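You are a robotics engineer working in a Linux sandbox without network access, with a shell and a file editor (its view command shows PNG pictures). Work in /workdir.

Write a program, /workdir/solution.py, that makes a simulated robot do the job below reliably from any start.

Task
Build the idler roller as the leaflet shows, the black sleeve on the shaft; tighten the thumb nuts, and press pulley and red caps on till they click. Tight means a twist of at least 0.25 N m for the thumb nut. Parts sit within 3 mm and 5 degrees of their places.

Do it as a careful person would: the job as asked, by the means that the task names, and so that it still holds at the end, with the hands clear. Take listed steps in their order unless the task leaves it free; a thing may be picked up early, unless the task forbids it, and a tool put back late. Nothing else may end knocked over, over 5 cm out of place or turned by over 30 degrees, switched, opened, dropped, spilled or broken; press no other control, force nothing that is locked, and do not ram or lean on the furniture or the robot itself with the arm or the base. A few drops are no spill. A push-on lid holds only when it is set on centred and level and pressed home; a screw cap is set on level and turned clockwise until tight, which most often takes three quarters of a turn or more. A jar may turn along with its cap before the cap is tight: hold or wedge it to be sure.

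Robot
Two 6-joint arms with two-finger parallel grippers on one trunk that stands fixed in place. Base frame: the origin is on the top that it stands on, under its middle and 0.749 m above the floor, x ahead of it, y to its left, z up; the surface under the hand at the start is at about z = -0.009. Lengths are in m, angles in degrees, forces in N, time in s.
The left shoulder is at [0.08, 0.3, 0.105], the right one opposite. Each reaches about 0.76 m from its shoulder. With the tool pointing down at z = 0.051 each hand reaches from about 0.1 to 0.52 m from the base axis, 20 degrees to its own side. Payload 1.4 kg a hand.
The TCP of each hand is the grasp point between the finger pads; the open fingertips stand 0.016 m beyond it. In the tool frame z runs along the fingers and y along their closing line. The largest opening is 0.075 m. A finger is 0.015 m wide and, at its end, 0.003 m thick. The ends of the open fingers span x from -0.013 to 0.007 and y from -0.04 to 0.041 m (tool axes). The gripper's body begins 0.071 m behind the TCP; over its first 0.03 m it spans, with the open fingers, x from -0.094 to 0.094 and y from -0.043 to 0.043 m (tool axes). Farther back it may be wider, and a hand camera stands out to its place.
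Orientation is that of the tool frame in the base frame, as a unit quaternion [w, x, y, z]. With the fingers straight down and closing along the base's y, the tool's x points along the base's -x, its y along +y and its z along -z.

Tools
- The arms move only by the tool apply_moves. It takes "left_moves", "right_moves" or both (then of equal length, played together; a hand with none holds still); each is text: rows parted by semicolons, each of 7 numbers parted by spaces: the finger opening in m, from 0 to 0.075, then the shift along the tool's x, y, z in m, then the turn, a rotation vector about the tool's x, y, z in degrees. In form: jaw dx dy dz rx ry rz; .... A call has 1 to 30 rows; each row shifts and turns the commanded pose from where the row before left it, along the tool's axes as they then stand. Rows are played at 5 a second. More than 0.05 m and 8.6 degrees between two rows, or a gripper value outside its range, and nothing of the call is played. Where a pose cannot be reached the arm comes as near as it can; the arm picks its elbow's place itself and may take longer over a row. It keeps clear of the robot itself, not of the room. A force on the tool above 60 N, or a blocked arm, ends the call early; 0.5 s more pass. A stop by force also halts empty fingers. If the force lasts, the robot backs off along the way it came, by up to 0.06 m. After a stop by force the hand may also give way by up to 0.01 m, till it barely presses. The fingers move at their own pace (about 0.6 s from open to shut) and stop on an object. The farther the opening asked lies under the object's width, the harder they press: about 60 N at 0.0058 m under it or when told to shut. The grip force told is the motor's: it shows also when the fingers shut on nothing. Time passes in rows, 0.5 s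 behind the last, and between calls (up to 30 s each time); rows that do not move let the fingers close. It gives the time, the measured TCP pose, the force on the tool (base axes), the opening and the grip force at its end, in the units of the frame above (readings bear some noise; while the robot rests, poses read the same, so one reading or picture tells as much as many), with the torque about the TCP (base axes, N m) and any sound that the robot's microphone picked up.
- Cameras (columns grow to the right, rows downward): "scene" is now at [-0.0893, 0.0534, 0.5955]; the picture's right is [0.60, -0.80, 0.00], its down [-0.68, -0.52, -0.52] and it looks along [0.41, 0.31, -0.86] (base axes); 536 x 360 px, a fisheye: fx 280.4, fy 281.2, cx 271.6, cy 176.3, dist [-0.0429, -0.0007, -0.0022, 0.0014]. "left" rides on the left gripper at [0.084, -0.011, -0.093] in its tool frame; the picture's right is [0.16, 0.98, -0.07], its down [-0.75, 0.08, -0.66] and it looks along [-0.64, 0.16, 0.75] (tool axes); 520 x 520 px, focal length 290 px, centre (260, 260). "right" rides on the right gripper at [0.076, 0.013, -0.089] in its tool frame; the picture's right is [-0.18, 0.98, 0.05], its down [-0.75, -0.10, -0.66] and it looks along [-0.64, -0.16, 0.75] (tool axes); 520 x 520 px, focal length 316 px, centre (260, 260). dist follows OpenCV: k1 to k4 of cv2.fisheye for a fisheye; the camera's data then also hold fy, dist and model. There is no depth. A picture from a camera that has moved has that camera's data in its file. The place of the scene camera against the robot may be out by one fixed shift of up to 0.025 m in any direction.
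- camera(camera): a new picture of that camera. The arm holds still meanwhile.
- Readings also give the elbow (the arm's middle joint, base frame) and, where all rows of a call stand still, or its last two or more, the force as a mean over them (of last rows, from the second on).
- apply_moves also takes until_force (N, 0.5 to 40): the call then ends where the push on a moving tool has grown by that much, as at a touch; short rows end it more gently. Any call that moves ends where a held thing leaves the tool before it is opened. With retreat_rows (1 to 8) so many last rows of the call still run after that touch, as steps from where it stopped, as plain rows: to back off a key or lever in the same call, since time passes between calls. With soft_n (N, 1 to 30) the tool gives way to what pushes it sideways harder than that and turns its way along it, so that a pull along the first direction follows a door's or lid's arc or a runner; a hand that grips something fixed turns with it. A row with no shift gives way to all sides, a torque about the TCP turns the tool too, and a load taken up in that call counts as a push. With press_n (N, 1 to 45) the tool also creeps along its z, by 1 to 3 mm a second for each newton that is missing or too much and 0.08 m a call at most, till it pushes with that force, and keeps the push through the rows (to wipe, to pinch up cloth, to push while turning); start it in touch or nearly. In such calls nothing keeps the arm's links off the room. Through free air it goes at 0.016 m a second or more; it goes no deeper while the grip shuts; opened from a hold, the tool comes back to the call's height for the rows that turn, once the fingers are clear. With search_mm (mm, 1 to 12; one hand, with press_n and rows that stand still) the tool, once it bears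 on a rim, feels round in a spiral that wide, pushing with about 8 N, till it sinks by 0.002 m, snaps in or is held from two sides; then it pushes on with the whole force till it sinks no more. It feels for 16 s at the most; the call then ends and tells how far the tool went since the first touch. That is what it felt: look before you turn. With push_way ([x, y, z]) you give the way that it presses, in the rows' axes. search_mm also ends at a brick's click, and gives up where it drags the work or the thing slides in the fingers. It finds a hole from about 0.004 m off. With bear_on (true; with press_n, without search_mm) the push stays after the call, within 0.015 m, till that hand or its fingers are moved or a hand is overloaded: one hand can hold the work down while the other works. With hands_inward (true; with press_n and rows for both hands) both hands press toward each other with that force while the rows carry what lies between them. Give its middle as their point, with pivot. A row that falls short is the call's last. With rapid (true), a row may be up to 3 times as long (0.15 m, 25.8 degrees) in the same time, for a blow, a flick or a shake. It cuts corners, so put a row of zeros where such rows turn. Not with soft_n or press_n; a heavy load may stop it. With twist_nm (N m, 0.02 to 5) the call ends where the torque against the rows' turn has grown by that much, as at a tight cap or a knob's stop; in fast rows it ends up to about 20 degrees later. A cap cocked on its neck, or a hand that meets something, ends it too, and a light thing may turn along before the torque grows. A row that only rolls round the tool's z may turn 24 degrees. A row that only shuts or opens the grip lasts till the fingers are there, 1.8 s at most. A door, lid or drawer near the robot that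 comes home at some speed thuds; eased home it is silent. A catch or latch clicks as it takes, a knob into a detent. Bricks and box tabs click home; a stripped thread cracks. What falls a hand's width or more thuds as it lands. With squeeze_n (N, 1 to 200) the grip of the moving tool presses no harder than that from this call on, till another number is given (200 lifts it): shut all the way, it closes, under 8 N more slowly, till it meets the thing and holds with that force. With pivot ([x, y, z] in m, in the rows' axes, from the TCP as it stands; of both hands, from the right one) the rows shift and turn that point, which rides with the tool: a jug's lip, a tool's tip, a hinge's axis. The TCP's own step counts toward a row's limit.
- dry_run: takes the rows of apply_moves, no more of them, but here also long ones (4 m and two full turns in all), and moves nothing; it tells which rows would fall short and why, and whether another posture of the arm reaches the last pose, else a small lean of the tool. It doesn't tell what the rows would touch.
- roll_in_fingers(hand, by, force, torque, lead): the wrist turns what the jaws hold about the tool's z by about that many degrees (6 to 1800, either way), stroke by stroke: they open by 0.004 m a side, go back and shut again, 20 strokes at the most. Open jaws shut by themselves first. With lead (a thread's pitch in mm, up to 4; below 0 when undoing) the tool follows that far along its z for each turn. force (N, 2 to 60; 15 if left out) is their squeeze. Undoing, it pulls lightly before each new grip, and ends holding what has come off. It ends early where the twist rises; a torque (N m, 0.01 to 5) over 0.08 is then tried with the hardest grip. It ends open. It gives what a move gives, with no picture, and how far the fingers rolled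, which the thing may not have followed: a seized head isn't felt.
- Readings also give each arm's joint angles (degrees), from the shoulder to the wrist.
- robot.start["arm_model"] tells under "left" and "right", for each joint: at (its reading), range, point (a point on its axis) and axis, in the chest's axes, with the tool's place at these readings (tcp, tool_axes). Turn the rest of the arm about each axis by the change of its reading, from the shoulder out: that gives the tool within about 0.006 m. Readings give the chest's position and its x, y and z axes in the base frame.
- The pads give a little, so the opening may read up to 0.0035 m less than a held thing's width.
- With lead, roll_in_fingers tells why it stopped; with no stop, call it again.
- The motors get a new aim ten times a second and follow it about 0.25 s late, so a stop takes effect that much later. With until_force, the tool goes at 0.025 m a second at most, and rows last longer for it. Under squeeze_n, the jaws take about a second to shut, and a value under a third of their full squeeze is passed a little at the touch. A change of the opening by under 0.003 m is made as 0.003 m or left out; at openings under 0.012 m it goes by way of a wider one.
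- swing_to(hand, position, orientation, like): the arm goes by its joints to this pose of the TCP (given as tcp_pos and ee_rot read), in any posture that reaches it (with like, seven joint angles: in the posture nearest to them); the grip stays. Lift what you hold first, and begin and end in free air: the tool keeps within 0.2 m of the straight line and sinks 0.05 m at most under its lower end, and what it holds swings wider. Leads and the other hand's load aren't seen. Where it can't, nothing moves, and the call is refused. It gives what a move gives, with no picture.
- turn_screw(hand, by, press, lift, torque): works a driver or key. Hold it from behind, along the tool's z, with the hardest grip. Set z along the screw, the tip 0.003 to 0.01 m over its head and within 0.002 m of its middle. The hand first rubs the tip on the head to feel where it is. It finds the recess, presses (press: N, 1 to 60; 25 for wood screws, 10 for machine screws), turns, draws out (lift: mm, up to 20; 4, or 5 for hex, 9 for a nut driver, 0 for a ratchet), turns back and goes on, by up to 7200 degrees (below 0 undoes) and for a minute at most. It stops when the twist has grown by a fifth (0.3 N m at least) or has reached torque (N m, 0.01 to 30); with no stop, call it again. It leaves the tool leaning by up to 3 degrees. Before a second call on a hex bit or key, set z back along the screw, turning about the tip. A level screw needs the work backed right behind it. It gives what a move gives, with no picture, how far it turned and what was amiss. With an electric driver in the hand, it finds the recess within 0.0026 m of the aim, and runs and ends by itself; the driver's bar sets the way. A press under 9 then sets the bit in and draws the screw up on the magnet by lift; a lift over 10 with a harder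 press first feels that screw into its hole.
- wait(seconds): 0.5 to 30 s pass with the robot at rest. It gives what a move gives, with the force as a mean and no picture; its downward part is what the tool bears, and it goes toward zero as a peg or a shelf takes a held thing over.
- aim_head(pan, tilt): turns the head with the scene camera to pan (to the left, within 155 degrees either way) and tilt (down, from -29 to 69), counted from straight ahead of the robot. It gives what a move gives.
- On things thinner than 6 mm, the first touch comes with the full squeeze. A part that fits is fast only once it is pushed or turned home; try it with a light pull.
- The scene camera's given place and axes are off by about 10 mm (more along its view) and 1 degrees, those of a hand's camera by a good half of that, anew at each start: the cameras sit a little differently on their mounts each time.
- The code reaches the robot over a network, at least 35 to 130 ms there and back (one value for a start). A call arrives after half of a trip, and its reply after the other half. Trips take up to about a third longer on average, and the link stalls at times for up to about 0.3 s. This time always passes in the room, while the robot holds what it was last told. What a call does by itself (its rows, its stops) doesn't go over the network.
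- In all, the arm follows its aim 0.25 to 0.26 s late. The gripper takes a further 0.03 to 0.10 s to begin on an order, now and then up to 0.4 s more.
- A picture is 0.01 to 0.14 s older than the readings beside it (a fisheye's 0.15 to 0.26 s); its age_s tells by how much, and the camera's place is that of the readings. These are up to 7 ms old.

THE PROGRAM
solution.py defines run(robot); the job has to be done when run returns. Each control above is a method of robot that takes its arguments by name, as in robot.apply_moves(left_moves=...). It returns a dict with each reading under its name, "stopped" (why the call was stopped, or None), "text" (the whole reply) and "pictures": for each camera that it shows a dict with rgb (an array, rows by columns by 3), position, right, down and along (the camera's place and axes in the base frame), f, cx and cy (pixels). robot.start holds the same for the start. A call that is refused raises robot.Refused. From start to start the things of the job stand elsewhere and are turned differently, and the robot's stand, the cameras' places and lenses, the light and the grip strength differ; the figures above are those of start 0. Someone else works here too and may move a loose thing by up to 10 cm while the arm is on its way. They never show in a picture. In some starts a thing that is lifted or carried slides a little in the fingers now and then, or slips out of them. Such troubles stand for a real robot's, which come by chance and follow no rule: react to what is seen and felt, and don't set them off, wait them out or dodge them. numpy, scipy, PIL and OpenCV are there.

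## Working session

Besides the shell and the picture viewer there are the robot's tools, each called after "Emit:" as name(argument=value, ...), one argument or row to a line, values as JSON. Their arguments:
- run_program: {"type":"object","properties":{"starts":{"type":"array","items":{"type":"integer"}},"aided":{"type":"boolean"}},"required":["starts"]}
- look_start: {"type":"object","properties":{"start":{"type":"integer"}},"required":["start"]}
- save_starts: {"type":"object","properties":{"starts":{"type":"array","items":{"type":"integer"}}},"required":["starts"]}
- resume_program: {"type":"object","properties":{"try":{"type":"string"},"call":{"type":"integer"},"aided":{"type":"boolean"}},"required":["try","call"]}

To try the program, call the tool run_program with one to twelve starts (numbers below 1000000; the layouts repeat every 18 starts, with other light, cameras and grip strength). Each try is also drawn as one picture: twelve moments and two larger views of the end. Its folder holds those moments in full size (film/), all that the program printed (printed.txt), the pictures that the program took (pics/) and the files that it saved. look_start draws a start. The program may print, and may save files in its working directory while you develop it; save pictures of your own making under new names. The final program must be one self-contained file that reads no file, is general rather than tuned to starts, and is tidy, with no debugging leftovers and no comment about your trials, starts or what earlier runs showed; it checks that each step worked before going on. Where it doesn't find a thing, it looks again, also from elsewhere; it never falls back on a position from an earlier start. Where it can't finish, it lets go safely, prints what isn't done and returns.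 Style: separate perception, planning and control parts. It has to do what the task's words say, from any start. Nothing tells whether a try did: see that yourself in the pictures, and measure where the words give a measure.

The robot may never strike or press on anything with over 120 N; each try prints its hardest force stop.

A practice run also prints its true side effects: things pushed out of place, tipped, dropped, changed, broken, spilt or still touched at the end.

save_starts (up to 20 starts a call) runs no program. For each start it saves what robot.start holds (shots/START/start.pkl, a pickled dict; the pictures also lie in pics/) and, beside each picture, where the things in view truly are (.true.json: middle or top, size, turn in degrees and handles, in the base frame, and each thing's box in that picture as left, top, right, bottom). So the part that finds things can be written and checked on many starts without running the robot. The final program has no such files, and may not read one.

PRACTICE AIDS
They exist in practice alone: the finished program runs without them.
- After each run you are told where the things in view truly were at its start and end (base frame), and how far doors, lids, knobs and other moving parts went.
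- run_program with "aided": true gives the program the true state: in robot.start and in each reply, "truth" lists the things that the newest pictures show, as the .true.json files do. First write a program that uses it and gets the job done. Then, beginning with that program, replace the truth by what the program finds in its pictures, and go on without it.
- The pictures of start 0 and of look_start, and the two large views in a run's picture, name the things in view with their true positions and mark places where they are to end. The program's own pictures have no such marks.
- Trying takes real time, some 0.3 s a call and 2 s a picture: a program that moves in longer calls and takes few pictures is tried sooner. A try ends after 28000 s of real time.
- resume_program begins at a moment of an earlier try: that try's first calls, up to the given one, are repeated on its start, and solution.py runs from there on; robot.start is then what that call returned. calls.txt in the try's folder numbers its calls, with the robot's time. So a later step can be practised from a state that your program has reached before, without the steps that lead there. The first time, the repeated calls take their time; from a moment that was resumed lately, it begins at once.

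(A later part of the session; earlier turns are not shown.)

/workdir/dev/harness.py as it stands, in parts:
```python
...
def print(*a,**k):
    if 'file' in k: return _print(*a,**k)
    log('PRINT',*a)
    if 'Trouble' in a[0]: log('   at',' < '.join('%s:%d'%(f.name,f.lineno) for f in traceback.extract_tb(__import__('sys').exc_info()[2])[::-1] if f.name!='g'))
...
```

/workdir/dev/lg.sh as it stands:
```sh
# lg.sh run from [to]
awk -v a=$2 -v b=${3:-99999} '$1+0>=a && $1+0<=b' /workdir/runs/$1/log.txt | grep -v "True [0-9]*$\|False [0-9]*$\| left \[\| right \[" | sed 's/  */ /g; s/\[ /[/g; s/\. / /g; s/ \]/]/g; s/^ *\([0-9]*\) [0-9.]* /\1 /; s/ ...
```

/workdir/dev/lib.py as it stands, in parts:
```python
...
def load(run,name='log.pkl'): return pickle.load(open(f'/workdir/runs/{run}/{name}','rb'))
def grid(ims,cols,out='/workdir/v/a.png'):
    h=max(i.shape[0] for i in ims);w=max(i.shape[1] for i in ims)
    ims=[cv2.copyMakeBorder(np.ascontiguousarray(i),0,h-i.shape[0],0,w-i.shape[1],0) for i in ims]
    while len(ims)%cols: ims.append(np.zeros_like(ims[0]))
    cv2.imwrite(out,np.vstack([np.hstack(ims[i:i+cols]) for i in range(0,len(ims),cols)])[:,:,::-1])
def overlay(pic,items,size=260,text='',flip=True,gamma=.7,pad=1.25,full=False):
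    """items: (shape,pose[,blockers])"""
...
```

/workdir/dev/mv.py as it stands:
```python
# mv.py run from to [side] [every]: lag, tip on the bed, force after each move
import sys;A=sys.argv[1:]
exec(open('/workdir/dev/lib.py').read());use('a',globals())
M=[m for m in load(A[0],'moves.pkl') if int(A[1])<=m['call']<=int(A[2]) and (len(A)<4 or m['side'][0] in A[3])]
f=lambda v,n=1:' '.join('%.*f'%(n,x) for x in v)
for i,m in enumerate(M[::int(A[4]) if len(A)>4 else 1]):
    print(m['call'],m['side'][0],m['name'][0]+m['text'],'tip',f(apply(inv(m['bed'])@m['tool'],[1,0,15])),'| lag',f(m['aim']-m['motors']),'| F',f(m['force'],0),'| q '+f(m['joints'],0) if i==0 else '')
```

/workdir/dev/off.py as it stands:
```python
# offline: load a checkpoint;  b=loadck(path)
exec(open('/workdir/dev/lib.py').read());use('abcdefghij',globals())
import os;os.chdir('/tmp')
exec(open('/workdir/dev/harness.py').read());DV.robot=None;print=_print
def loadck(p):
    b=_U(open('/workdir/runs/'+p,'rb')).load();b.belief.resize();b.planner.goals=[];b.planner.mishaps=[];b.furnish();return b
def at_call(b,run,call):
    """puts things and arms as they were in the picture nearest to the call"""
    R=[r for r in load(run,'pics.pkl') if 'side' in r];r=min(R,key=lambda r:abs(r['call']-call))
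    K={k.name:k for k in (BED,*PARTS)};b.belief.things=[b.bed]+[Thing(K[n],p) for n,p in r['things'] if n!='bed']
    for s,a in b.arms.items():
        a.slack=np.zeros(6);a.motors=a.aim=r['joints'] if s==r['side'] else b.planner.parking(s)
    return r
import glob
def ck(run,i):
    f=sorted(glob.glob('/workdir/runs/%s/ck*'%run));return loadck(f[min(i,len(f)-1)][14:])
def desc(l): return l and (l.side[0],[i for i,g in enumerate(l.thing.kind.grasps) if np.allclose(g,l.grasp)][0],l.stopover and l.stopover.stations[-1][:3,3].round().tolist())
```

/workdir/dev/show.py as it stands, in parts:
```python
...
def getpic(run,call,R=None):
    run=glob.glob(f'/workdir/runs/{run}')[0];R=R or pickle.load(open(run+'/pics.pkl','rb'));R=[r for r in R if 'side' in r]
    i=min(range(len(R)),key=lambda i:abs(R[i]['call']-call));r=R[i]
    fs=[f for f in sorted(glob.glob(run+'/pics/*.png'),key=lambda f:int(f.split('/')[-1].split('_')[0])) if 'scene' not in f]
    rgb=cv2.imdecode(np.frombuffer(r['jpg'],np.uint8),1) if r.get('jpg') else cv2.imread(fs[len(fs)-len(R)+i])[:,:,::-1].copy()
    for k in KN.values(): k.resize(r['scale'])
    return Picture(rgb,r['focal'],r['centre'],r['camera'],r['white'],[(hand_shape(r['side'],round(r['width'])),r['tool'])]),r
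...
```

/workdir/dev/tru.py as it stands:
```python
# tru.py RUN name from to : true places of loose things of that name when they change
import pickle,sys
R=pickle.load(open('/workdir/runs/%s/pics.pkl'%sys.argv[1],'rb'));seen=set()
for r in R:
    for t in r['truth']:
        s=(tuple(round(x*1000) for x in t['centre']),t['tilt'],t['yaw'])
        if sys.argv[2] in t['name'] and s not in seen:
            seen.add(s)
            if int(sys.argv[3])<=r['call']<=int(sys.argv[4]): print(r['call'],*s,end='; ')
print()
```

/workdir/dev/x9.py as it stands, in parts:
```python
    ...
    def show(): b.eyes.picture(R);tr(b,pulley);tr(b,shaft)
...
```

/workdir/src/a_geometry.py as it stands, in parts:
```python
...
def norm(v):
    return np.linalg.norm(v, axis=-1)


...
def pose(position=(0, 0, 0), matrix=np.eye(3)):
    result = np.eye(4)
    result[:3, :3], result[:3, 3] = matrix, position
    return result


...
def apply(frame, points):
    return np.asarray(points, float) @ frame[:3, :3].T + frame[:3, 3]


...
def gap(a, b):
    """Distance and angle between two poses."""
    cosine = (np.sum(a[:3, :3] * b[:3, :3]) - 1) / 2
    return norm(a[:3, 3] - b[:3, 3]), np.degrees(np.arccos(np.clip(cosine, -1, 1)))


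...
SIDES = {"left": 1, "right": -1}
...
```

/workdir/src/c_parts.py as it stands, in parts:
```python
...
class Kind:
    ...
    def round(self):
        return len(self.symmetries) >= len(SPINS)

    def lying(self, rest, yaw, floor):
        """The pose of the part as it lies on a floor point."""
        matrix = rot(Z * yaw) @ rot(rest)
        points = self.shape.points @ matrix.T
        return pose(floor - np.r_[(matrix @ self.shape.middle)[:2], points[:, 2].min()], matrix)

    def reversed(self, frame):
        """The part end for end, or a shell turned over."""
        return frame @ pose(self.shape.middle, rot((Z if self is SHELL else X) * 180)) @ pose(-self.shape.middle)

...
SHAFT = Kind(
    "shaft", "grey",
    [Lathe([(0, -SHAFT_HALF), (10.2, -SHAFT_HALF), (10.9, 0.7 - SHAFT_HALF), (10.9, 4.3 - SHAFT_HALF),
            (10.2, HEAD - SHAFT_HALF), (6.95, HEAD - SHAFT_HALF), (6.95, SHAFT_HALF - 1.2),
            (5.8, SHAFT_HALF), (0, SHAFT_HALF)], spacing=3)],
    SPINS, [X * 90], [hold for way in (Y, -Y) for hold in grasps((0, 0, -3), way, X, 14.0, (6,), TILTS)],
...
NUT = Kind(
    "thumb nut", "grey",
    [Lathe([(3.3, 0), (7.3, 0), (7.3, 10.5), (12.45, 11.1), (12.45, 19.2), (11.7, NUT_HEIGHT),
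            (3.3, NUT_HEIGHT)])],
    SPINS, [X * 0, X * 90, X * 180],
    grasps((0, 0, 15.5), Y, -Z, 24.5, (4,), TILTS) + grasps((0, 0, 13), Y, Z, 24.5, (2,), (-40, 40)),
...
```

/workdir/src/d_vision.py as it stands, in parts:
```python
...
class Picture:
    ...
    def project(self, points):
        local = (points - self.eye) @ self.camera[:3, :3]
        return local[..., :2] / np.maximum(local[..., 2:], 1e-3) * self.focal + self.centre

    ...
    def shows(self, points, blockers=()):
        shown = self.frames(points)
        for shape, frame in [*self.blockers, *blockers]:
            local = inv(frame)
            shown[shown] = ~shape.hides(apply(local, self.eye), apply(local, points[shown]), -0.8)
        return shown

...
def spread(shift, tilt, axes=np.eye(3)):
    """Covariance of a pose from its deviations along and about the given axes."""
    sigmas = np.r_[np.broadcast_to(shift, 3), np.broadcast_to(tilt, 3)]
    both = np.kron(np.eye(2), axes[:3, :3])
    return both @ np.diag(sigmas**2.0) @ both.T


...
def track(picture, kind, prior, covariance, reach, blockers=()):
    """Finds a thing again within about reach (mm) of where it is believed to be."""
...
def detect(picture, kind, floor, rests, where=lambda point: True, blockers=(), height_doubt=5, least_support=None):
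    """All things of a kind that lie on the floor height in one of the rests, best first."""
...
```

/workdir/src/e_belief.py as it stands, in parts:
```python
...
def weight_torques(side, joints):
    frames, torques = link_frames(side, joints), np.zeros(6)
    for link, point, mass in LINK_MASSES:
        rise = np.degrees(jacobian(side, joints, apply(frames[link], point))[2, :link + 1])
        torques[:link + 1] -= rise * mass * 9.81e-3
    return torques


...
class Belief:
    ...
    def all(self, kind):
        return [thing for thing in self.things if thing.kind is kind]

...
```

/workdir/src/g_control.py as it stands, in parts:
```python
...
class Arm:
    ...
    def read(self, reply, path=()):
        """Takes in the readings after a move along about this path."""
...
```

```bash
cd /workdir; cat > /tmp/t20.py <<'E'
__name__='x'
exec(open('/workdir/dev/show.py').read())
run='054_start76';R=load(run,'pics.pkl');ims=[]
for c in (966,969,974,1009,1196,1204):
    P,r=getpic(run,c,R)
    for rests in ([X*90],[X*68],[X*0,X*180]):
        F=detect(P,NUT,r['table']+2,rests,lambda p:norm(p-P.eye)<380)
        print(c,rests[0][0],[(f.pose[:3,3].round().tolist(),round(f.support,2)) for f in F])
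    t=[t for t in r['truth'] if t['name']=='thumb nut' and t['tilt']>30][0]
    f=max((track(P,NUT,NUT.lying(X*t['tilt'],y,np.r_[np.array(t['centre'][:2])*1000,r['table']]),spread(8,(2,2,10)),12) for y in range(0,360,15)),key=lambda f:f.support)
    print('  true',t['centre'],t['tilt'],f.support)
    ims.append(overlay(P,[(NUT.shape,f.pose)],220,'%d %.2f'%(c,f.support),pad=2))
for c in (982,1174,1215,1235,1262,1286):
    P,r=getpic(run,c,R);f=[f for f in r['fits'] if 'nut' in f['kind']][-1]
    ims.append(overlay(P,[(NUT.shape,P.camera@f['pose'])],220,'%d %.2f'%(c,f['support']),pad=2.5))
grid(ims,6)
E
python /tmp/t20.py
```

```text
966 90.0 []
966 68.0 []
966 0.0 []
  true [0.225, 0.024, 0.01] 90 0.5548222812002374
969 90.0 [([217.0, 26.0, 11.0], np.float64(0.61))]
969 68.0 []
969 0.0 []
  true [0.225, 0.024, 0.01] 90 0.6151172044813618
974 90.0 []
974 68.0 []
974 0.0 []
  true [0.225, 0.024, 0.01] 90 0.4324090558139277
1009 90.0 []
1009 68.0 []
1009 0.0 [([213.0, 27.0, -4.0], np.float64(0.68))]
  true [0.236, 0.028, 0.008] 68 0.5243505762360965
1196 90.0 []
1196 68.0 [([318.0, 115.0, 12.0], np.float64(0.63))]
1196 0.0 []
  true [0.236, 0.028, 0.008] 68 0.5941502963959435
1204 90.0 []
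1204 68.0 [([416.0, -25.0, 13.0], np.float64(0.63))]
1204 0.0 []
  true [0.236, 0.028, 0.008] 68 0.5455433821158032
```

View /workdir/v/a.png

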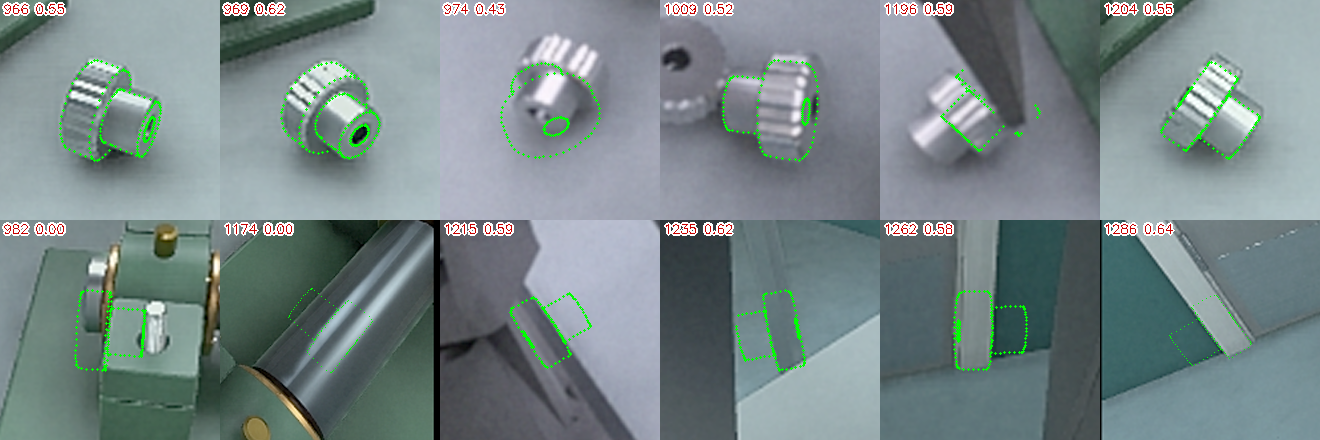

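```bash
cd /workdir; grep -a ">>.*left the tool" runs/0[345]*/log.txt | sed 's/runs.//; s/.log.txt//; s/>> apply_moves//; s/: the held.*measured one//' | cut -c1-110; W=140 sh dev/lg.sh 054_start72 0 | grep "LEG\|PRINT\|>>\|STEP" | tail -32; python dev/tru.py 054_start72 'bearing cap' 500 1000
```

```text
040_start1: 187  293.6    {} stopped in row 7 (right hand)
049_start1: 621  810.6    {} stopped in row 5 (left hand)
049_start16: 190  267.0    {} stopped in row 8 (left hand)
049_start16: 608  808.8    {} stopped in row 14 (left hand)
049_start4: 586  808.6    {} stopped in row 5 (right hand)
050_start55: 671  898.4    {} stopped in row 5 (left hand)
050_start64: 123  175.1    {} stopped in row 5 (left hand)
054_start72: 253  380.1    {} stopped in row 7 (right hand)
054_start72: 631  916.4    {} stopped in row 13 (left hand)
054_start76: 189  271.9    {} stopped in row 30 (left hand)
054_start76: 957 1516.4    {} stopped in row 5 (left hand)
054_start83: 163  254.4    {} stopped in row 5 (left hand)
054_start83: 530  753.5    {} stopped in row 1 (right hand)
054_start83: 825 1106.7    {} stopped in row 8 (right hand)
0 == STEP 0 finding the bed and the parts
84 == STEP 1 the right lower shell
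117 == STEP 2 the left lower shell
143 == STEP 3 the shaft
178 == STEP 4 the sleeve
224 PRINT Trouble with the sleeve: the fingers do not get round the sleeve.
253 >> apply_moves {} stopped in row 7 (right hand): the held thing left the tool; the commanded pose is now the measured one
253 PRINT Trouble with the sleeve: stopped in row 7 (right hand): the held thing left the tool; the commanded pose is now the measured one.
349 == STEP 5 setting on the pulley
435 == STEP 6 pressing the pulley home
449 >> apply_moves {} the right forearm leant on something, up to 6 N
477 PRINT Trouble with pressing the pulley home: the pulley did not click.
519 >> apply_moves {} heard: snap
524 == STEP 7 the right upper shell
559 == STEP 8 the left upper shell
615 == STEP 9 the right bearing cap
631 >> apply_moves {} stopped in row 13 (left hand): the held thing left the tool; the commanded pose is now the measured one
631 PRINT Trouble with the right bearing cap: stopped in row 13 (left hand): the held thing left the tool; the commanded pose is now the mea
819 PRINT Trouble with the right bearing cap: the cap does not go down on the shell.
925 == STEP 10 the left bearing cap
945 PRINT Trouble with the left bearing cap: no hand can bring a bearing cap to its place.
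969 PRINT Trouble with the left bearing cap: no hand can bring a bearing cap to its place.
993 PRINT Trouble with the left bearing cap: no hand can bring a bearing cap to its place.
1003 PRINT Trouble with the left bearing cap: no hand can bring a bearing cap to its place.
1019 PRINT Trouble with the left bearing cap: no hand can bring a bearing cap to its place.
1058 PRINT Trouble with the left bearing cap: no hand can bring a bearing cap to its place.
1096 PRINT Trouble with the left bearing cap: no hand can bring a bearing cap to its place.
1161 PRINT Trouble with the left bearing cap: no bearing cap is to be seen.
629 (361, -64, 23) 1 -115.0; 637 (347, 98, 38) 90 98.0; 712 (342, -132, 30) 1 -81.0; 715 (144, 97, 22) 1 1.0; 724 (152, 93, 2) 0 0.0; 794 (150, 93, 25) 0 0.0; 797 (347, 99, 38) 90 100.0; 797 (340, 138, 81) 2 68.0; 799 (347, 91, 18) 122 41.0; 799 (338, 132, 62) 1 67.0; 802 (339, 133, 62) 1 67.0; 825 (354, 87, 17) 122 55.0; 825 (150, 93, 24) 0 1.0; 833 (152, 92, 2) 0 1.0; 907 (153, 92, 25) 0 1.0; 910 (340, 136, 77) 0 68.0; 912 (338, 133, 60) 1 67.0; 918 (338, 133, 62) 1 67.0; 925 (360, 73, 10) 84 146.0; 925 (338, 134, 36) 0 67.0; 
```

```bash
cd /workdir; W=130 sh dev/lg.sh 054_start83 440 | grep "LEG\|PRINT\|>>\|STEP\|lower\|BETTER\|HELD\|TRUTH" | head -70
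```

```text
445 TRUTH pulley [80.5 -0.9 34] 21.0 91 belief [81 0 33.5]
465 TRUTH pulley [81.5 -1.1 33] 15.0 90 belief [82.3 -0 33.4]
465 == STEP 6 pressing the pulley home
468 TRUTH shaft [5.1 -0.3 33] -165.0 90 belief [0.6 0 33.4]
470 TRUTH shaft [5.1 -0.3 33] -165.0 90 belief [0.6 -0 33.4]
472 TRUTH shaft [5.1 -0.3 33] -165.0 90 belief [1.2 -0 33.4]
479 TRUTH pulley [81.5 -1.1 33] 15.0 90 belief [81.4 0 33.4]
481 TRUTH pulley [81.5 -1.1 33] 15.0 90 belief [81.3 0 33.4]
483 TRUTH pulley [81.5 -1.1 33] 15.0 90 belief [81.3 0 33.4]
493 >> apply_moves {} heard: snap
498 == STEP 7 the right upper shell
527 TRUTH shell [54.8 -0.2 50] -75.0 178 belief [55 0.6 49.7]
528 lower True [1.6 -1.4 -1.1 -1 -0 0.7]
530 >> apply_moves {} stopped in row 1 (right hand): the held thing left the tool; the commanded pose is now the measured one
530 PRINT Trouble with the right upper shell: stopped in row 1 (right hand): the held thing left the tool; the commanded pose is n
642 TRUTH shell [53.6 -0.9 53] 105.0 177 belief [54.4 -0.6 52.5]
644 lower False [-0.1 -1 10.4 1 1.3 -0.1]
669 TRUTH shell [55.8 -0.5 53] 105.0 178 belief [56.4 0.3 52]
671 lower False [1.9 -0.7 9.6 -0.5 0.2 0.2]
740 TRUTH shell [55.8 -0.5 52] 104.0 176 belief [56.2 0.2 51.4]
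742 lower False [2.2 -0.2 9.3 1.2 -1.4 -1]
789 TRUTH shell [51.7 -0.4 54] 105.0 178 belief [52 0.2 52.8]
791 lower False [-2.3 -0.5 10.6 -0.8 0.3 -0.1]
792 PRINT Trouble with the right upper shell: the shell does not go down on the shaft.
825 >> apply_moves {} stopped in row 8 (right hand): the held thing left the tool; the commanded pose is now the measured one
825 PRINT Trouble with the right upper shell: stopped in row 8 (right hand): the held thing left the tool; the commanded pose is n
911 TRUTH shell [52.6 -0.6 53] 105.0 178 belief [53.7 -0.3 51.7]
913 lower False [-0.7 -0.7 9.9 1.3 1 -0.1]
919 TRUTH shell [55.8 -0.5 53] 105.0 178 belief [56.8 0.3 51.7]
921 lower False [2.6 -0 9.4 -0.3 0 0.1]
990 TRUTH shell [56 0.5 53] 104.0 178 belief [56.5 0.6 51.6]
992 lower False [2.4 0.2 9.4 1.1 -0.4 -0.7]
998 TRUTH shell [50.2 2.1 54] 102.0 179 belief [52.4 1 50.9]
1000 lower False [-2.8 0.8 7.9 0.1 0 -1.2]
1001 PRINT Trouble with the right upper shell: the shell does not go down on the shaft.
1017 PRINT Trouble with the right upper shell: the shell is not where it was.
1048 PRINT Trouble with the right upper shell: the fingers do not get round the shell.
1071 HELD shell 0.82 [6 -0 -3 0 -28 -0.]
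1071 PRINT Trouble with the right upper shell: the shell sits badly in the fingers.
1112 HELD shell 0.6 [-0 0 -1 -1 25 -0.]
1175 TRUTH shell [53.9 0.1 53] -76.0 177 belief [55.2 0.5 51.8]
1177 lower False [0.4 0.4 9.7 1.4 0.3 -0.5]
1202 TRUTH shell [55.1 0.8 53] -75.0 177 belief [56.4 0.8 52]
1204 lower False [2.3 0.5 9.8 -0.9 -1 0]
1215 TRUTH shell [52.9 0.3 53] -75.0 177 belief [53.9 0.2 51.5]
1217 lower False [-1.6 0.4 9.4 0.5 0.7 -0.6]
1292 PRINT Trouble with the right upper shell: the shell cannot be lined up.
```

```bash
cd /workdir; W=130 sh dev/lg.sh 054_start83 530 575 | grep -v "^[0-9]* bed s\| at " | head -24;  W=130 sh dev/lg.sh 054_start83 671 742 | grep "settle\|shell" | head -40; python dev/mv.py 054_start83 672 700 r 1 | cut -c1-120
```

```text
530 >> apply_moves {} stopped in row 1 (right hand): the held thing left the tool; the commanded pose is now the measured one
530 PRINT Trouble with the right upper shell: stopped in row 1 (right hand): the held thing left the tool; the commanded pose is n
539 bearing cap s0.84 v0.78 [-1.1 0.1 0.2 0 0.1 -0] m1
548 bearing cap s0.88 v1.00 [-0.3 1.2 -0 0 -0 -0] m2
551 red cap s0.87 v1.00 [0.1 -1.1 -0 0.1 -0.1 -0.1] m2
551 bearing cap s0.86 v1.00 [0.1 -0.3 -0.2 -0.1 0 0] m1
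551 bearing cap s0.83 v0.44 [0.2 -0.1 -0.1 0 0 -0] m0
551 red cap s0.76 v0.65 [0.4 -0.5 -0.3 0.2 0 -0] m0
551 thumb nut s0.82 v1.00 [-0.2 0.1 -0 0.2 -0.1 0.1] m0
551 thumb nut s0.77 v1.00 [0.3 -0.2 -0.7 0.2 0.1 0.2] m0
551 thumb nut s0.79 v1.00 [-0.2 0.2 0.3 -0 0 -0] m0
563 thumb nut s0.70 v1.00 [1.2 5.3 -1.3 0.1 -0.1 -0.2] m4
563 shell NOT SEEN s0.90 v0.11 [3.3 -2.6 0 0.1 -0.7 3.4] m0
570 shell s0.83 v1.00 [1.4 1.2 -0.3 0.1 0.3 0] m1
571 shell s0.83 v1.00 [0.1 -0 -0.2 0.1 0.2 -0] m0
573 shell s0.82 v1.00 [-1.6 0.6 -1.1 -0.2 -0.1 0.1] m18
573 settle True 0 [0.9 0.6 -0.4 -0.2 -0.2 0.1]
575 shell s0.73 v0.95 [-0.1 0.2 -0.2 0.1 0.4 0.1] m1
673 shell s0.61 v0.62 [0 0 -0.1 -0.2 -0.1 0] m1
673 shell s0.63 v0.62 [0.1 -0.4 -0.4 -0.9 -0.4 0.1] m0
675 shell s0.60 v0.62 [-0 0 -0 -0.1 -0.1 -0] m0
675 shell s0.51 v0.62 [0.1 -0.6 -1.2 -7.8 -2.1 0.1] m1
681 settle False 6 [1.3 -0.3 -1.7 0.2 0 0.3]
682 shell s0.57 v0.62 [0 -0 -0.1 -0.1 -0.2 0] m0
682 shell s0.55 v0.61 [-0.1 -0.1 -1 -6.8 -1.8 0.3] m1
688 settle False 6 [0.6 -0.5 -2 0.3 0.4 0.1]
689 shell s0.54 v0.62 [0 -0 -0 -0.1 -0.1 0] m0
689 shell s0.45 v0.63 [-0.3 1 -0.1 -5.8 -1.5 -0] m1
695 settle False 6 [0.5 -0.5 -2.1 0.4 0.7 -0]
696 shell s0.57 v0.62 [-0 -0 -0.1 -0.1 -0.1 0] m0
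696 shell NOT SEEN s0.43 v0.63 [-0.2 0.7 -0.2 -6.4 -1.6 0.1] m1
702 settle False 6 [0.5 -0.5 -2.2 0.5 0.9 -0.2]
704 shell s0.55 v0.62 [0 -0 -0.1 -0.1 -0.1 -0.1] m0
704 shell s0.57 v0.61 [0.2 -1 -1 -1.2 -0.5 -0.2] m0
710 settle False 6 [0.5 -0.6 -2.3 0.7 0.9 -0.3]
711 shell s0.55 v0.61 [0 -0 -0.1 -0.1 -0.1 -0] m0
711 shell NOT SEEN s0.44 v0.63 [-0.3 1.3 0.6 -6.3 -1.4 0.1] m1
717 settle False 6 [0.5 -0.6 -2.3 0.8 1 -0.4]
718 shell s0.57 v0.61 [0 -0 -0 -0.1 -0.1 -0] m0
718 shell s0.47 v0.63 [-0.3 1.7 1 -6.2 -1.4 0.2] m1
724 settle False 6 [0.5 -0.6 -2.2 0.8 1 -0.5]
726 shell s0.58 v0.61 [-0 -0 -0 -0.1 -0.1 0] m0
726 shell s0.45 v0.62 [-0.1 1 0.4 -6.9 -1.7 0.2] m1
732 settle False 6 [0.5 -0.6 -2.3 0.9 0.7 -0.6]
733 shell s0.61 v0.61 [-0 -0 -0 -0.1 -0.1 0] m0
733 shell s0.45 v0.63 [-0.1 0.9 0.4 -7.2 -1.9 -0] m1
739 settle False 6 [0.7 -0.6 -2.3 1.1 0.7 -0.7]
740 shell s0.64 v0.61 [0 -0 0 -0.1 -0.1 -0] m0
740 shell s0.62 v0.62 [0 -0.1 0.2 -0.9 -0.4 -0] m0
740 TRUTH shell [55.8 -0.5 52] 104.0 176 belief [56.2 0.2 51.4]
672 r aJ tip 56.6 -0.7 47.1 | lag -0.1 -1.6 0.7 -0.6 -0.4 0.1 | F 4 -0 -0 | q 5 14 14 -29 -5 -81
674 r aJ tip 56.5 -1.1 45.6 | lag 0.8 -0.8 0.9 -1.2 0.9 -1.1 | F 2 -3 2 
676 r aJ tip 56.1 -0.6 44.3 | lag 0.6 1.8 0.8 -1.2 1.7 0.8 | F -1 -2 4 
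677 r aJ tip 56.1 -0.7 44.2 | lag 0.7 1.8 0.8 -1.4 2.0 0.5 | F -2 -2 7 
678 r aJ tip 56.1 -0.7 44.2 | lag 0.7 1.8 0.8 -1.5 2.2 0.3 | F -2 -3 6 
679 r aJ tip 56.1 -0.5 44.2 | lag 0.7 1.8 0.8 -1.6 2.4 -1.1 | F -1 -3 8 
680 r aJ tip 56.1 -0.4 44.2 | lag 0.7 1.8 0.8 -1.6 2.5 -1.0 | F -1 -3 9 
681 r aJ tip 56.1 -0.4 44.2 | lag 0.7 1.8 0.8 -1.6 2.5 -1.0 | F -2 -3 9 
683 r aJ tip 56.4 0.4 44.6 | lag 0.7 1.9 0.8 -1.6 2.6 -1.1 | F -2 -3 6 
684 r aJ tip 56.4 0.5 44.6 | lag 0.7 1.9 0.8 -1.7 2.7 -1.0 | F -3 -3 6 
685 r aJ tip 56.4 0.5 44.6 | lag 0.7 2.0 0.8 -1.7 2.8 -1.0 | F -2 -2 7 
686 r aJ tip 56.4 0.6 44.5 | lag 0.7 1.9 0.8 -1.7 2.8 -0.9 | F -3 -4 7 
687 r aJ tip 56.3 0.2 44.5 | lag 0.7 2.0 0.8 -1.6 2.8 0.2 | F -2 -4 6 
688 r aJ tip 56.3 0.3 44.5 | lag 0.7 2.1 0.8 -1.6 2.8 -1.4 | F -0 -3 7 
690 r aJ tip 56.5 0.6 44.6 | lag 0.7 2.1 0.8 -1.6 2.8 -1.1 | F -1 -3 9 
691 r aJ tip 56.5 0.3 44.6 | lag 0.7 2.2 0.8 -1.6 2.8 0.4 | F -1 -3 8 
692 r aJ tip 56.5 0.4 44.6 | lag 0.7 2.2 0.8 -1.6 2.9 -1.3 | F -2 -3 9 
693 r aJ tip 56.5 0.5 44.6 | lag 0.7 2.2 0.8 -1.6 2.9 -1.1 | F -2 -3 8 
694 r aJ tip 56.5 0.6 44.6 | lag 0.7 2.2 0.8 -1.7 2.9 -1.1 | F -3 -4 8 
695 r aJ tip 56.5 0.4 44.6 | lag 0.7 2.2 0.8 -1.6 2.9 0.4 | F -1 -3 7 
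697 r aJ tip 56.5 0.3 44.7 | lag 0.7 2.2 0.8 -1.6 2.9 -1.4 | F -2 -3 8 
698 r aJ tip 56.5 0.4 44.7 | lag 0.7 2.2 0.8 -1.6 2.9 -1.4 | F -2 -2 8 
699 r aJ tip 56.5 0.4 44.7 | lag 0.7 2.2 0.8 -1.6 2.9 -1.3 | F -1 -4 7 
700 r aJ tip 56.5 0.4 44.6 | lag 0.7 2.3 0.8 -1.7 3.0 -1.3 | F -2 -3 8 
```

```bash
cd /workdir; for f in runs/054*/log.txt; do for c in $(grep -a "PRINT.*do not get round" $f | awk '{print $1}'); do r=$(echo $f | cut -d/ -f2); echo "## $r $c"; grep -a " LEG" $f | awk -v c=$c '$1<=c' | tail -1 | cut -c13-100;  W=100 sh dev/lg.sh $r $((c-14)) $c | grep "settle\| s0" | tail -5; (python dev/mv.py $r $((c-1)) $c r 1;python dev/mv.py $r $((c-1)) $c l 1) | head -1; done; done
```

```text
## 054_start72 224
 LEG sleeve [117.  32.   4.] right [11] None
214 sleeve s0.90 v1.00 [-0.6 -0.6 0.5 -0.3 -0 0.1] m4
214 settle True 0 [-1.4 0.9 -0.9 -0.2 -0.3 -0.3]
216 sleeve s0.81 v1.00 [-0.4 -0.9 0.3 -0.2 -0 0.1] m2
220 settle False 4 [-3.1 -0.8 2.5 0.1 -1.1 -0.4]
224 settle False 4 [-4.2 -0.4 1.3 -0 -1.1 -0.4]
223 r aJ tip 232.7 -164.7 6.2 | lag 0.6 2.1 1.3 -4.0 1.2 1.4 | F 1 -7 13 | q 72 1 44 -76 20 5
## 054_start74 105
 LEG shell [248. 151.   4.] right [5] None
94 shell s0.73 v1.00 [-2.5 0.9 0.3 -0.2 0.6 0.1] m14
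95 settle True 1 [0 -0.6 -0.9 0.4 -0.1 -0.4]
97 shell s0.59 v0.99 [-0.5 0.2 0 0.2 0.5 0.2] m1
101 settle False 4 [-1.8 3.8 2.5 -0.7 -0.4 0.4]
105 settle False 4 [-2.6 3.7 0.5 -0.6 -0.3 0.2]
104 r aJ tip -272.6 -185.4 7.3 | lag 0.4 2.1 1.8 -4.1 1.4 -1.5 | F 1 2 10 | q 69 47 -29 -27 -12 -52
## 054_start80 613
 LEG bearing cap [ 392. -193.   12.] right [5] None
602 bearing cap s0.83 v1.00 [-0.3 0.5 -0.3 0.1 -0.1 -0] m2
603 settle True 1 [-1.4 0.5 -1.8 0.1 -0.5 0.1]
605 bearing cap s0.79 v0.91 [0.4 -0 -0.1 -0.1 0 0.1] m1
609 settle False 4 [-1.5 4.2 1.1 -0.6 -0.9 0.9]
613 settle False 4 [-2.4 3.9 0.2 -0.9 0.3 0.6]
612 r aJ tip 292.7 106.9 8.1 | lag 0.0 1.4 1.2 -4.1 -0.8 -1.4 | F -1 0 7 | q 23 16 22 -49 -29 -63
## 054_start81 284
 LEG sleeve [254. 233.   5.] right [11] None
272 sleeve s0.84 v1.00 [-1.2 -1 -0.2 -1.4 -2.6 0.1] m4
274 settle True 2 [-2.6 -0.3 -1.6 0.6 -0.1 0.1]
276 sleeve s0.69 v1.00 [0.1 -0.8 -0.4 0.2 0.3 -0.1] m1
280 settle False 4 [-5.5 -0.8 1.6 0 -0.9 0.1]
284 settle False 4 [-6.3 -0.6 0.3 0 -0.9 0.3]
283 r aJ tip -17.5 -150.1 3.8 | lag 0.3 2.1 -0.1 -4.9 -1.7 0.6 | F -2 -7 7 | q 70 46 -21 -60 -2 0
## 054_start83 197
 LEG shell [237. 184.   7.] right [11] None
185 shell s0.72 v1.00 [-1.8 0.5 -0 0.1 -0.1 0.2] m14
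187 settle True 2 [-0.2 -0 1.1 0.3 -0.3 -0.1]
189 shell s0.73 v1.00 [-0.9 0.6 -0.5 0.2 0.2 0.1] m8
193 settle False 4 [-3 3.3 6 -0 -1.5 0.1]
197 settle False 4 [-2.4 2.9 3.9 0.3 -1.5 -0.2]
196 r aJ tip -398.5 -30.3 13.1 | lag 0.9 3.7 3.1 -4.9 -3.5 -1.9 | F 3 -1 15 | q 62 54 -39 -21 14 -102
## 054_start83 1048
 LEG shell [317.  -4.   2.] right [33] None
1037 shell s0.63 v1.00 [-0.6 0.7 1.7 0.1 -0.1 0.2] m17
1038 settle True 1 [0.4 -0.7 -1.6 0.3 0.2 0.1]
1040 shell s0.66 v0.96 [0.1 0.4 0.5 0.2 0.1 0.1] m1
1044 settle False 4 [-0.3 -3.7 5.5 0.4 -1.1 -0]
1048 settle False 4 [0 -3.5 3.9 0.4 -0.3 0.2]
1047 r aJ tip -196.4 -0.0 8.7 | lag -1.2 3.1 1.1 -4.4 -0.8 1.6 | F -7 -2 14 | q 57 29 1 -33 -0 80
## 054_start88 134
 LEG shell [515. 314.  10.] left [23] [113.  92.  12.]
124 shell s0.65 v0.98 [0.1 1.2 -0.2 -0.3 0.2 0.4] m7
124 settle True 0 [-2 0.7 -1 -0.3 -0.5 -0.3]
126 shell s0.63 v0.85 [0.4 0.3 -0.4 -0.2 0.1 -0.1] m1
130 settle False 4 [-2.1 0 1 0 -0.9 0]
134 settle False 4 [1.6 -4 -3.5 0.7 0.7 0]
133 l aJ tip -231.1 -104.1 8.9 | lag 0.6 1.2 1.3 -2.9 1.7 -1.3 | F -1 -2 6 | q -1 21 21 -81 14 11
```

```bash
cd /workdir; cat > /tmp/t21.py <<'E'
exec(open('/workdir/dev/off.py').read())
A=[]
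for d in sorted(glob.glob('/workdir/runs/054*')):
    run=d[14:];M=load(run,'moves.pkl')
    for side in SIDES:
        S=[m for m in M if m['side']==side];D=[[] for _ in range(6)]
        for a,b in zip(S,S[1:]):
            if b['name']!='apply_moves' or b['rows'] not in range(3,9) or norm(np.array(b['force']))>7: continue
            dq=b['motors']-a['motors'];lag=b['aim']-b['motors'];t=weight_torques(side,b['joints'])
            for j in range(6):
                if .15<abs(dq[j])<4 and lag[j]*dq[j]>0 and abs(lag[j])<2.6 and abs(dq[5])<5: D[j].append((abs(lag[j]),t[j],np.sign(dq[j])));A.append((j,*D[j][-1]))
        F=lambda j,t:[.38,.25,.95,.68,.78,.8][j]+[0,.11,0,.2,.4,0][j]*abs(t)
        print(run[9:],side[0],*['%.2f/%.2f'%tuple(np.median([l/F(j,t) for l,t,s in D[j] if s==w] or [0]) for w in (1,-1)) for j in range(6)],len(D[1]))
A=np.array(A)
for j in range(6):
    B=A[A[:,0]==j];H=np.c_[np.ones(len(B)),abs(B[:,2]),B[:,3],B[:,3]*B[:,2]];w=np.ones(len(B))
    for _ in range(10):
        c=np.linalg.lstsq(H*w[:,None],B[:,1]*w,rcond=None)[0];r=B[:,1]-H@c;w=1/np.sqrt(1+(r/.15)**2)
    print(j,c.round(3).tolist(),np.median(abs(r)).round(2),np.percentile(B[:,2],[5,50,95]))
E
python /tmp/t21.py
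```

```text
72 l 1.20/1.40 0.97/1.31 0.72/1.21 1.05/0.96 0.98/1.15 1.00/1.02 116
72 r 0.91/0.96 0.84/1.32 0.77/1.31 0.82/1.13 0.80/0.76 1.02/0.90 55
73 l 1.21/1.19 0.92/1.25 0.71/1.37 1.14/0.94 0.89/1.03 1.01/0.97 86
73 r 1.57/1.10 1.01/1.52 0.74/1.70 0.92/1.78 1.09/1.05 1.23/0.77 129
74 l 0.99/1.27 0.91/1.18 0.86/1.21 0.79/1.12 1.04/1.35 0.87/0.85 44
74 r 1.05/0.84 0.89/1.27 0.66/1.45 1.28/1.12 1.05/1.00 0.74/0.75 187
75 l 1.02/1.45 0.87/1.33 0.80/0.99 1.03/1.11 1.04/1.34 0.91/0.98 118
75 r 1.58/0.93 0.85/1.39 0.86/1.37 0.63/1.16 0.93/0.82 0.77/0.71 191
76 l 1.26/1.48 0.91/1.28 0.72/1.13 1.10/0.82 1.09/1.16 1.05/1.02 144
76 r 1.27/1.13 0.83/1.25 0.64/1.34 0.51/0.96 0.89/0.77 0.90/0.96 86
78 l 1.24/1.27 1.00/1.24 0.71/1.14 1.09/1.04 0.86/0.99 0.98/1.05 196
78 r 1.21/1.11 0.91/1.33 0.84/1.49 0.87/1.07 0.91/0.85 0.90/0.94 112
80 l 1.10/1.28 0.83/1.22 0.77/1.31 1.18/0.88 0.83/0.88 1.05/1.00 197
80 r 1.13/0.99 0.86/1.32 0.79/1.45 1.09/0.89 1.15/1.03 0.77/0.73 121
81 l 0.78/0.95 0.96/1.25 0.70/1.30 1.26/1.17 0.82/0.98 0.95/0.88 97
81 r 0.97/1.03 0.75/1.37 0.81/1.54 1.15/1.85 1.50/0.74 0.88/0.79 34
82 l 1.01/0.89 0.91/1.32 0.73/1.21 1.14/0.95 0.76/0.90 0.99/1.02 194
82 r 1.19/1.09 0.87/1.28 0.65/1.22 0.72/0.90 1.03/0.91 0.92/0.80 97
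83 l 1.12/1.21 0.94/1.24 0.70/1.07 1.00/1.40 0.97/1.14 1.09/0.92 42
83 r 1.11/1.00 1.06/1.33 0.52/1.09 1.08/1.05 1.03/0.86 0.79/0.88 135
84 l 1.01/1.02 0.88/1.24 0.89/1.27 0.83/1.11 0.87/1.02 0.97/0.75 40
84 r 1.03/1.05 0.88/1.35 0.73/1.42 1.14/0.93 1.13/0.98 1.06/1.07 197
88 l 0.85/0.94 0.93/1.17 0.63/0.72 0.58/1.06 1.01/0.99 0.93/0.91 27
88 r 0.00/0.00 0.66/0.00 0.00/0.00 1.01/0.55 0.44/1.26 0.82/0.00 1
0 [0.423, 0.0, 0.002, 0.0] 0.1 [0. 0. 0.]
1 [0.233, 0.125, -0.09, -0.016] 0.16 [ 3.75  7.61 10.95]
2 [0.274, 0.132, 0.259, -0.098] 0.2 [4.41 5.32 6.04]
3 [0.642, 0.362, 0.052, -0.129] 0.22 [-0.41  0.2   1.12]
4 [0.719, 0.728, 0.005, -0.478] 0.15 [-0.19 -0.01  0.43]
5 [0.74, 0.0, 0.01, -0.0] 0.15 [-0.  0.  0.]
```

```bash
cd /workdir; sed -i "s/not in range(3,9)/not in eval(sys.argv[1])/" /tmp/t21.py; python /tmp/t21.py "[3]" | tail -14;  python /tmp/t21.py "range(4,9)" | tail -6
```

```text
82 l 1.25/1.01 0.76/1.35 0.65/1.18 1.10/0.97 0.75/0.99 0.97/1.13 101
82 r 1.16/0.85 0.75/1.27 0.57/1.43 0.74/0.85 1.04/0.91 1.03/0.77 43
83 l 1.13/1.21 0.91/1.26 0.63/1.07 0.99/1.43 1.07/1.12 1.12/1.09 23
83 r 1.11/1.03 1.31/1.38 0.47/1.03 1.10/1.05 1.07/0.95 0.80/0.94 70
84 l 1.40/1.02 0.94/1.25 0.90/1.27 0.84/1.09 0.87/1.04 0.98/0.74 20
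84 r 1.20/1.47 0.82/1.30 0.62/1.53 1.21/0.97 1.17/0.99 1.12/1.10 122
88 l 0.80/0.00 0.69/1.15 0.46/0.59 0.75/1.05 0.98/1.06 1.07/0.90 12
88 r 0.00/0.00 0.00/0.00 0.00/0.00 0.00/0.00 0.00/0.00 0.82/0.00 0
0 [0.447, 0.0, -0.01, 0.0] 0.12 [0. 0. 0.]
1 [0.249, 0.121, -0.109, -0.017] 0.15 [ 3.23  7.4  10.92]
2 [0.175, 0.132, 0.596, -0.162] 0.2 [4.28 5.34 6.06]
3 [0.67, 0.3, 0.059, -0.113] 0.2 [-0.41  0.21  1.09]
4 [0.746, 0.706, 0.002, -0.478] 0.15 [-0.18 -0.    0.45]
5 [0.763, 0.0, 0.013, -0.0] 0.16 [-0.  0.  0.]
0 [0.406, 0.0, 0.011, 0.0] 0.09 [0. 0. 0.]
1 [0.208, 0.129, -0.065, -0.017] 0.17 [ 4.07  7.86 10.96]
2 [0.328, 0.13, 0.351, -0.111] 0.17 [4.62 5.3  6.03]
3 [0.524, 0.511, -0.025, -0.108] 0.3 [-0.27  0.2   1.2 ]
4 [0.682, 0.709, 0.01, -0.477] 0.14 [-0.21 -0.01  0.23]
5 [0.703, -0.0, -0.004, -0.0] 0.13 [-0.  0.  0.]
```

```bash
cd /workdir; cat > /tmp/t22.py <<'E'
__name__='x'
exec(open('/workdir/dev/show.py').read())
ims=[]
for d in sorted(glob.glob('/workdir/runs/054*')):
    run=d[14:];R=load(run,'pics.pkl');S=[r for r in R if 'side' in r]
    c0=int(sorted(glob.glob(d+'/ck*'))[0][-8:-4]);best=None
    for r in S:
        f=[f for f in r['fits'] if f['kind']=='shaft' and f['ok']]
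        if f and r['call']<=c0:
            P,r=getpic(run,r['call'],R);T=P.camera@f[-1]['pose'];e=apply(T,[Z*-95,Z*95])
            if P.shows(e).all(): best=min(best or (1e9,),(norm(e-P.eye).max(),P,T,r['call'],f[-1]['support']),key=lambda b:b[0])
    if best:
        _,P,T,c,s=best
        for z in (-80,80):
            u=P.project(apply(T,Z*z*SHAFT.shape.scale));k=150/2/(28*P.focal/norm(apply(T,Z*z)-P.eye))
            im=cv2.warpAffine(P.rgb,np.array([[-k,0,75+u[0]*k],[0,-k,75+u[1]*k]]),(150,150),flags=cv2.INTER_CUBIC);im=(255*(im/255.)**.7).astype(np.uint8);cv2.putText(im,'%s %d %.2f'%(run[9:],best[0],s) if z<0 else '',(3,13),0,.45,(255,255,0));ims.append(im)
grid(ims,8)
E
python /tmp/t22.py
```

```text
(no output)
```

View /workdir/v/a.png

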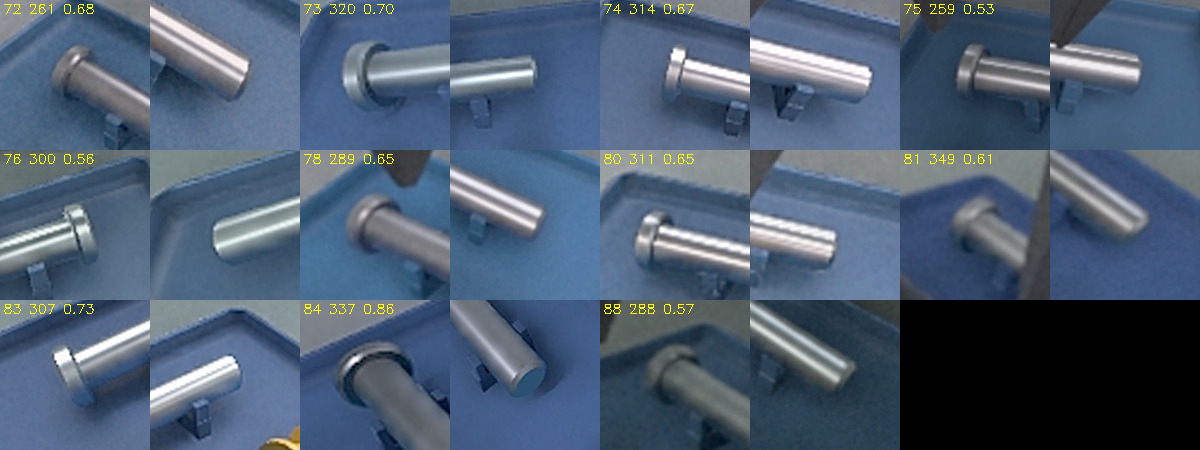

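```bash
cd /workdir; cat > /tmp/t23.py <<'E'
__name__='x'
exec(open('/workdir/dev/show.py').read())
import copy
for d in sorted(glob.glob('/workdir/runs/054*')):
    run=d[14:];R=load(run,'pics.pkl');S=[r for r in R if 'side' in r]
    cs=sorted(glob.glob(d+'/ck*'));c0=int(cs[0][-8:-4]);c3=int(cs[3][-8:-4]) if len(cs)>3 else 9999
    r0=[r for r in S if r['call']>c0][0];ax=[p for n,p in r0['things'] if n=='shaft'][0];o=[]
    for r in S:
        if r['call']>c3: break
        T=[p for n,p in r['things'] if n=='shaft']
        if not T or gap(T[0],ax)[0]>30: continue
        P,r=getpic(run,r['call'],R);T=T[0]
        if not P.shows(apply(T,[Z*-85,Z*85])).all() or norm(T[:3,3]-P.eye)>380: continue
        if T[:3,2]@ax[:3,2]<0: T=SHAFT.reversed(T)
        s=SHAFT.shape;s.weights=s.weights*np.where(abs(s.points[:,2])>74*s.scale,1,float(sys.argv[1]))
        v=[max(track(P,SHAFT,e@pose(Z*k),spread(4,(2,2,8)),8).support for k in (0,7,-7,14,-14)) for e in (T,SHAFT.reversed(T))]
        o.append('%d:%.2f/%.2f'%(norm(T[:3,3]-P.eye),*v))
    print(run[9:],(ax[:3,2]@[p for n,p in r0['things'] if n=='bed'][0][:3,0]).round(1),*o)
E
python /tmp/t23.py 1; python /tmp/t23.py 0.3; grep -a "BETTER shaft" runs/05[04]*/log.txt | cut -c6-120
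```

```text
72 1.0 289:0.64/0.57 275:0.72/0.62 275:0.69/0.62
73 1.0
74 0.8 264:0.71/0.58 320:0.59/0.50 268:0.76/0.58 268:0.75/0.59 256:0.79/0.63 259:0.90/0.74
75 -1.0 317:0.45/0.52 351:0.61/0.69
76 1.0 271:0.57/0.64 339:0.50/0.61 363:0.48/0.57 165:0.62/0.69 164:0.74/0.81 164:0.75/0.82 148:0.81/0.83 131:0.77/0.75
78 1.0 313:0.64/0.49 343:0.59/0.58
80 1.0 304:0.72/0.61 328:0.56/0.52 291:0.73/0.53 292:0.69/0.53 280:0.69/0.65 282:0.75/0.72 168:0.79/0.64 169:0.78/0.66 150:0.83/0.72 134:0.80/0.68
81 1.0 340:0.47/0.42 366:0.48/0.40 280:0.65/0.57 280:0.58/0.73 280:0.57/0.72 156:0.72/0.55 156:0.73/0.55 142:0.77/0.61 131:0.79/0.64
82 -1.0 331:0.54/0.52 161:0.64/0.67
83 1.0 366:0.66/0.60 337:0.79/0.65 305:0.70/0.56 296:0.84/0.63
84 0.9 266:0.83/0.67 336:0.66/0.51 325:0.65/0.51
88 -1.0 305:0.43/0.53 342:0.50/0.53
72 1.0 289:0.56/0.47 275:0.70/0.63 275:0.67/0.59
73 1.0
74 0.8 264:0.61/0.39 320:0.55/0.42 268:0.74/0.47 268:0.71/0.50 256:0.75/0.53 259:0.93/0.62
75 -1.0 317:0.35/0.44 351:0.53/0.68
76 1.0 271:0.48/0.45 339:0.42/0.66 363:0.37/0.53 165:0.69/0.76 164:0.60/0.80 164:0.62/0.78 148:0.72/0.78 131:0.66/0.76
78 1.0 313:0.64/0.43 343:0.59/0.53
80 1.0 304:0.66/0.50 328:0.55/0.42 291:0.68/0.44 292:0.67/0.47 280:0.64/0.52 282:0.68/0.61 168:0.78/0.55 169:0.76/0.53 150:0.79/0.63 134:0.78/0.60
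81 1.0 340:0.48/0.39 366:0.48/0.31 280:0.46/0.42 280:0.54/0.54 280:0.53/0.56 156:0.75/0.49 156:0.75/0.47 142:0.78/0.50 131:0.78/0.52
82 -1.0 331:0.47/0.42 161:0.45/0.61
83 1.0 366:0.56/0.41 337:0.74/0.49 305:0.64/0.44 296:0.70/0.47
84 0.9 266:0.87/0.50 336:0.68/0.44 325:0.57/0.37
88 -1.0 305:0.37/0.52 342:0.50/0.53
050_start54/log.txt:  84  122.7  BETTER shaft 0.55 [   3.   -4.    1. -176.   39.    0.]
050_start57/log.txt:  89  129.4  BETTER shaft 0.38 [   2.  -11.    3. -179.   10.    0.]
050_start57/log.txt:  92  136.4  BETTER shaft 0.38 [  -2.   -5.    1. -179.   10.    0.]
050_start57/log.txt: 164  230.7  BETTER shaft 0.41 [ -5. -17.   1.  -5.   0.  -1.]
050_start64/log.txt:  74  105.4  BETTER shaft 0.53 [   1.   -9.    5. -180.    2.    0.]
050_start64/log.txt:  80  118.3  BETTER shaft 0.55 [   4.   -5.    0. -179.   14.    0.]
050_start64/log.txt: 164  233.2  BETTER shaft 0.62 [  0.  -3.   3.  -0.  -1. 180.]
050_start64/log.txt: 214  296.9  BETTER shaft 0.68 [-0. -5.  3.  4. -0.  1.]
050_start64/log.txt: 231  318.9  BETTER shaft 0.44 [ -1.  -5.   6. -31.  -4. 177.]
050_start66/log.txt:  82  118.6  BETTER shaft 0.49 [   2.   -7.    5. -179.  -19.    0.]
050_start66/log.txt:  88  128.6  BETTER shaft 0.39 [ -9. -10. -10. 178.  17.  -0.]
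050_start66/log.txt: 193  285.3  BETTER shaft 0.63 [-0.  4. -7. -0. -0.  0.]
050_start67/log.txt:  74  103.3  BETTER shaft 0.43 [-6. -2. -3.  2. -0.  0.]
050_start71/log.txt:  97  166.0  BETTER shaft 0.44 [ 9. 11.  4. -1.  0.  0.]
050_start71/log.txt: 173  269.2  BETTER shaft 0.39 [ -8.   8.  -0.   0.  -0. 180.]
054_start75/log.txt:  86  128.4  BETTER shaft 0.62 [   7.    3.   -8. -179.   12.   -0.]
054_start75/log.txt: 149  219.7  BETTER shaft 0.64 [-0. -6. -5.  5. -0. -1.]
054_start76/log.txt:  77  112.9  BETTER shaft None [ 1. -9. -7.  1.  0. -0.]
054_start76/log.txt:  80  120.0  BETTER shaft 0.46 [-3.  4.  5. -2. -0.  0.]
054_start76/log.txt: 144  201.4  BETTER shaft 0.46 [  -1.    5.   -8.    0.   -9. -179.]
054_start80/log.txt:  71  101.0  BETTER shaft 0.42 [ -6.   3. -10.   1.   0.   1.]
054_start82/log.txt:  78  113.8  BETTER shaft 0.72 [  0.   5.   0. 178.  -8.  -0.]
054_start82/log.txt:  81  120.9  BETTER shaft 0.44 [ 3.  7.  4.  1. -0.  2.]
054_start82/log.txt: 137  199.2  BETTER shaft 0.4 [ -4. -11. -13.   0.  -0.   1.]
054_start82/log.txt: 140  202.6  BETTER shaft 0.53 [  1.  -8.   4.   0.  -2. 179.]
054_start84/log.txt:  85  130.6  BETTER shaft 0.55 [ -1. -11.   2.  -1.  -0.   1.]
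054_start84/log.txt:  91  147.5  BETTER shaft 0.57 [   6.  -13.   -1. -178.  -16.    0.]
054_start84/log.txt:  96  162.9  BETTER shaft 0.51 [ -5.  -0.   4. 178.  13.  -0.]
054_start84/log.txt: 104  185.0  BETTER shaft 0.43 [-4. -8. -0.  2.  0.  1.]
054_start88/log.txt:  84  128.3  BETTER shaft 0.5 [   3.   -2.    4.  128. -126.   -0.]
```

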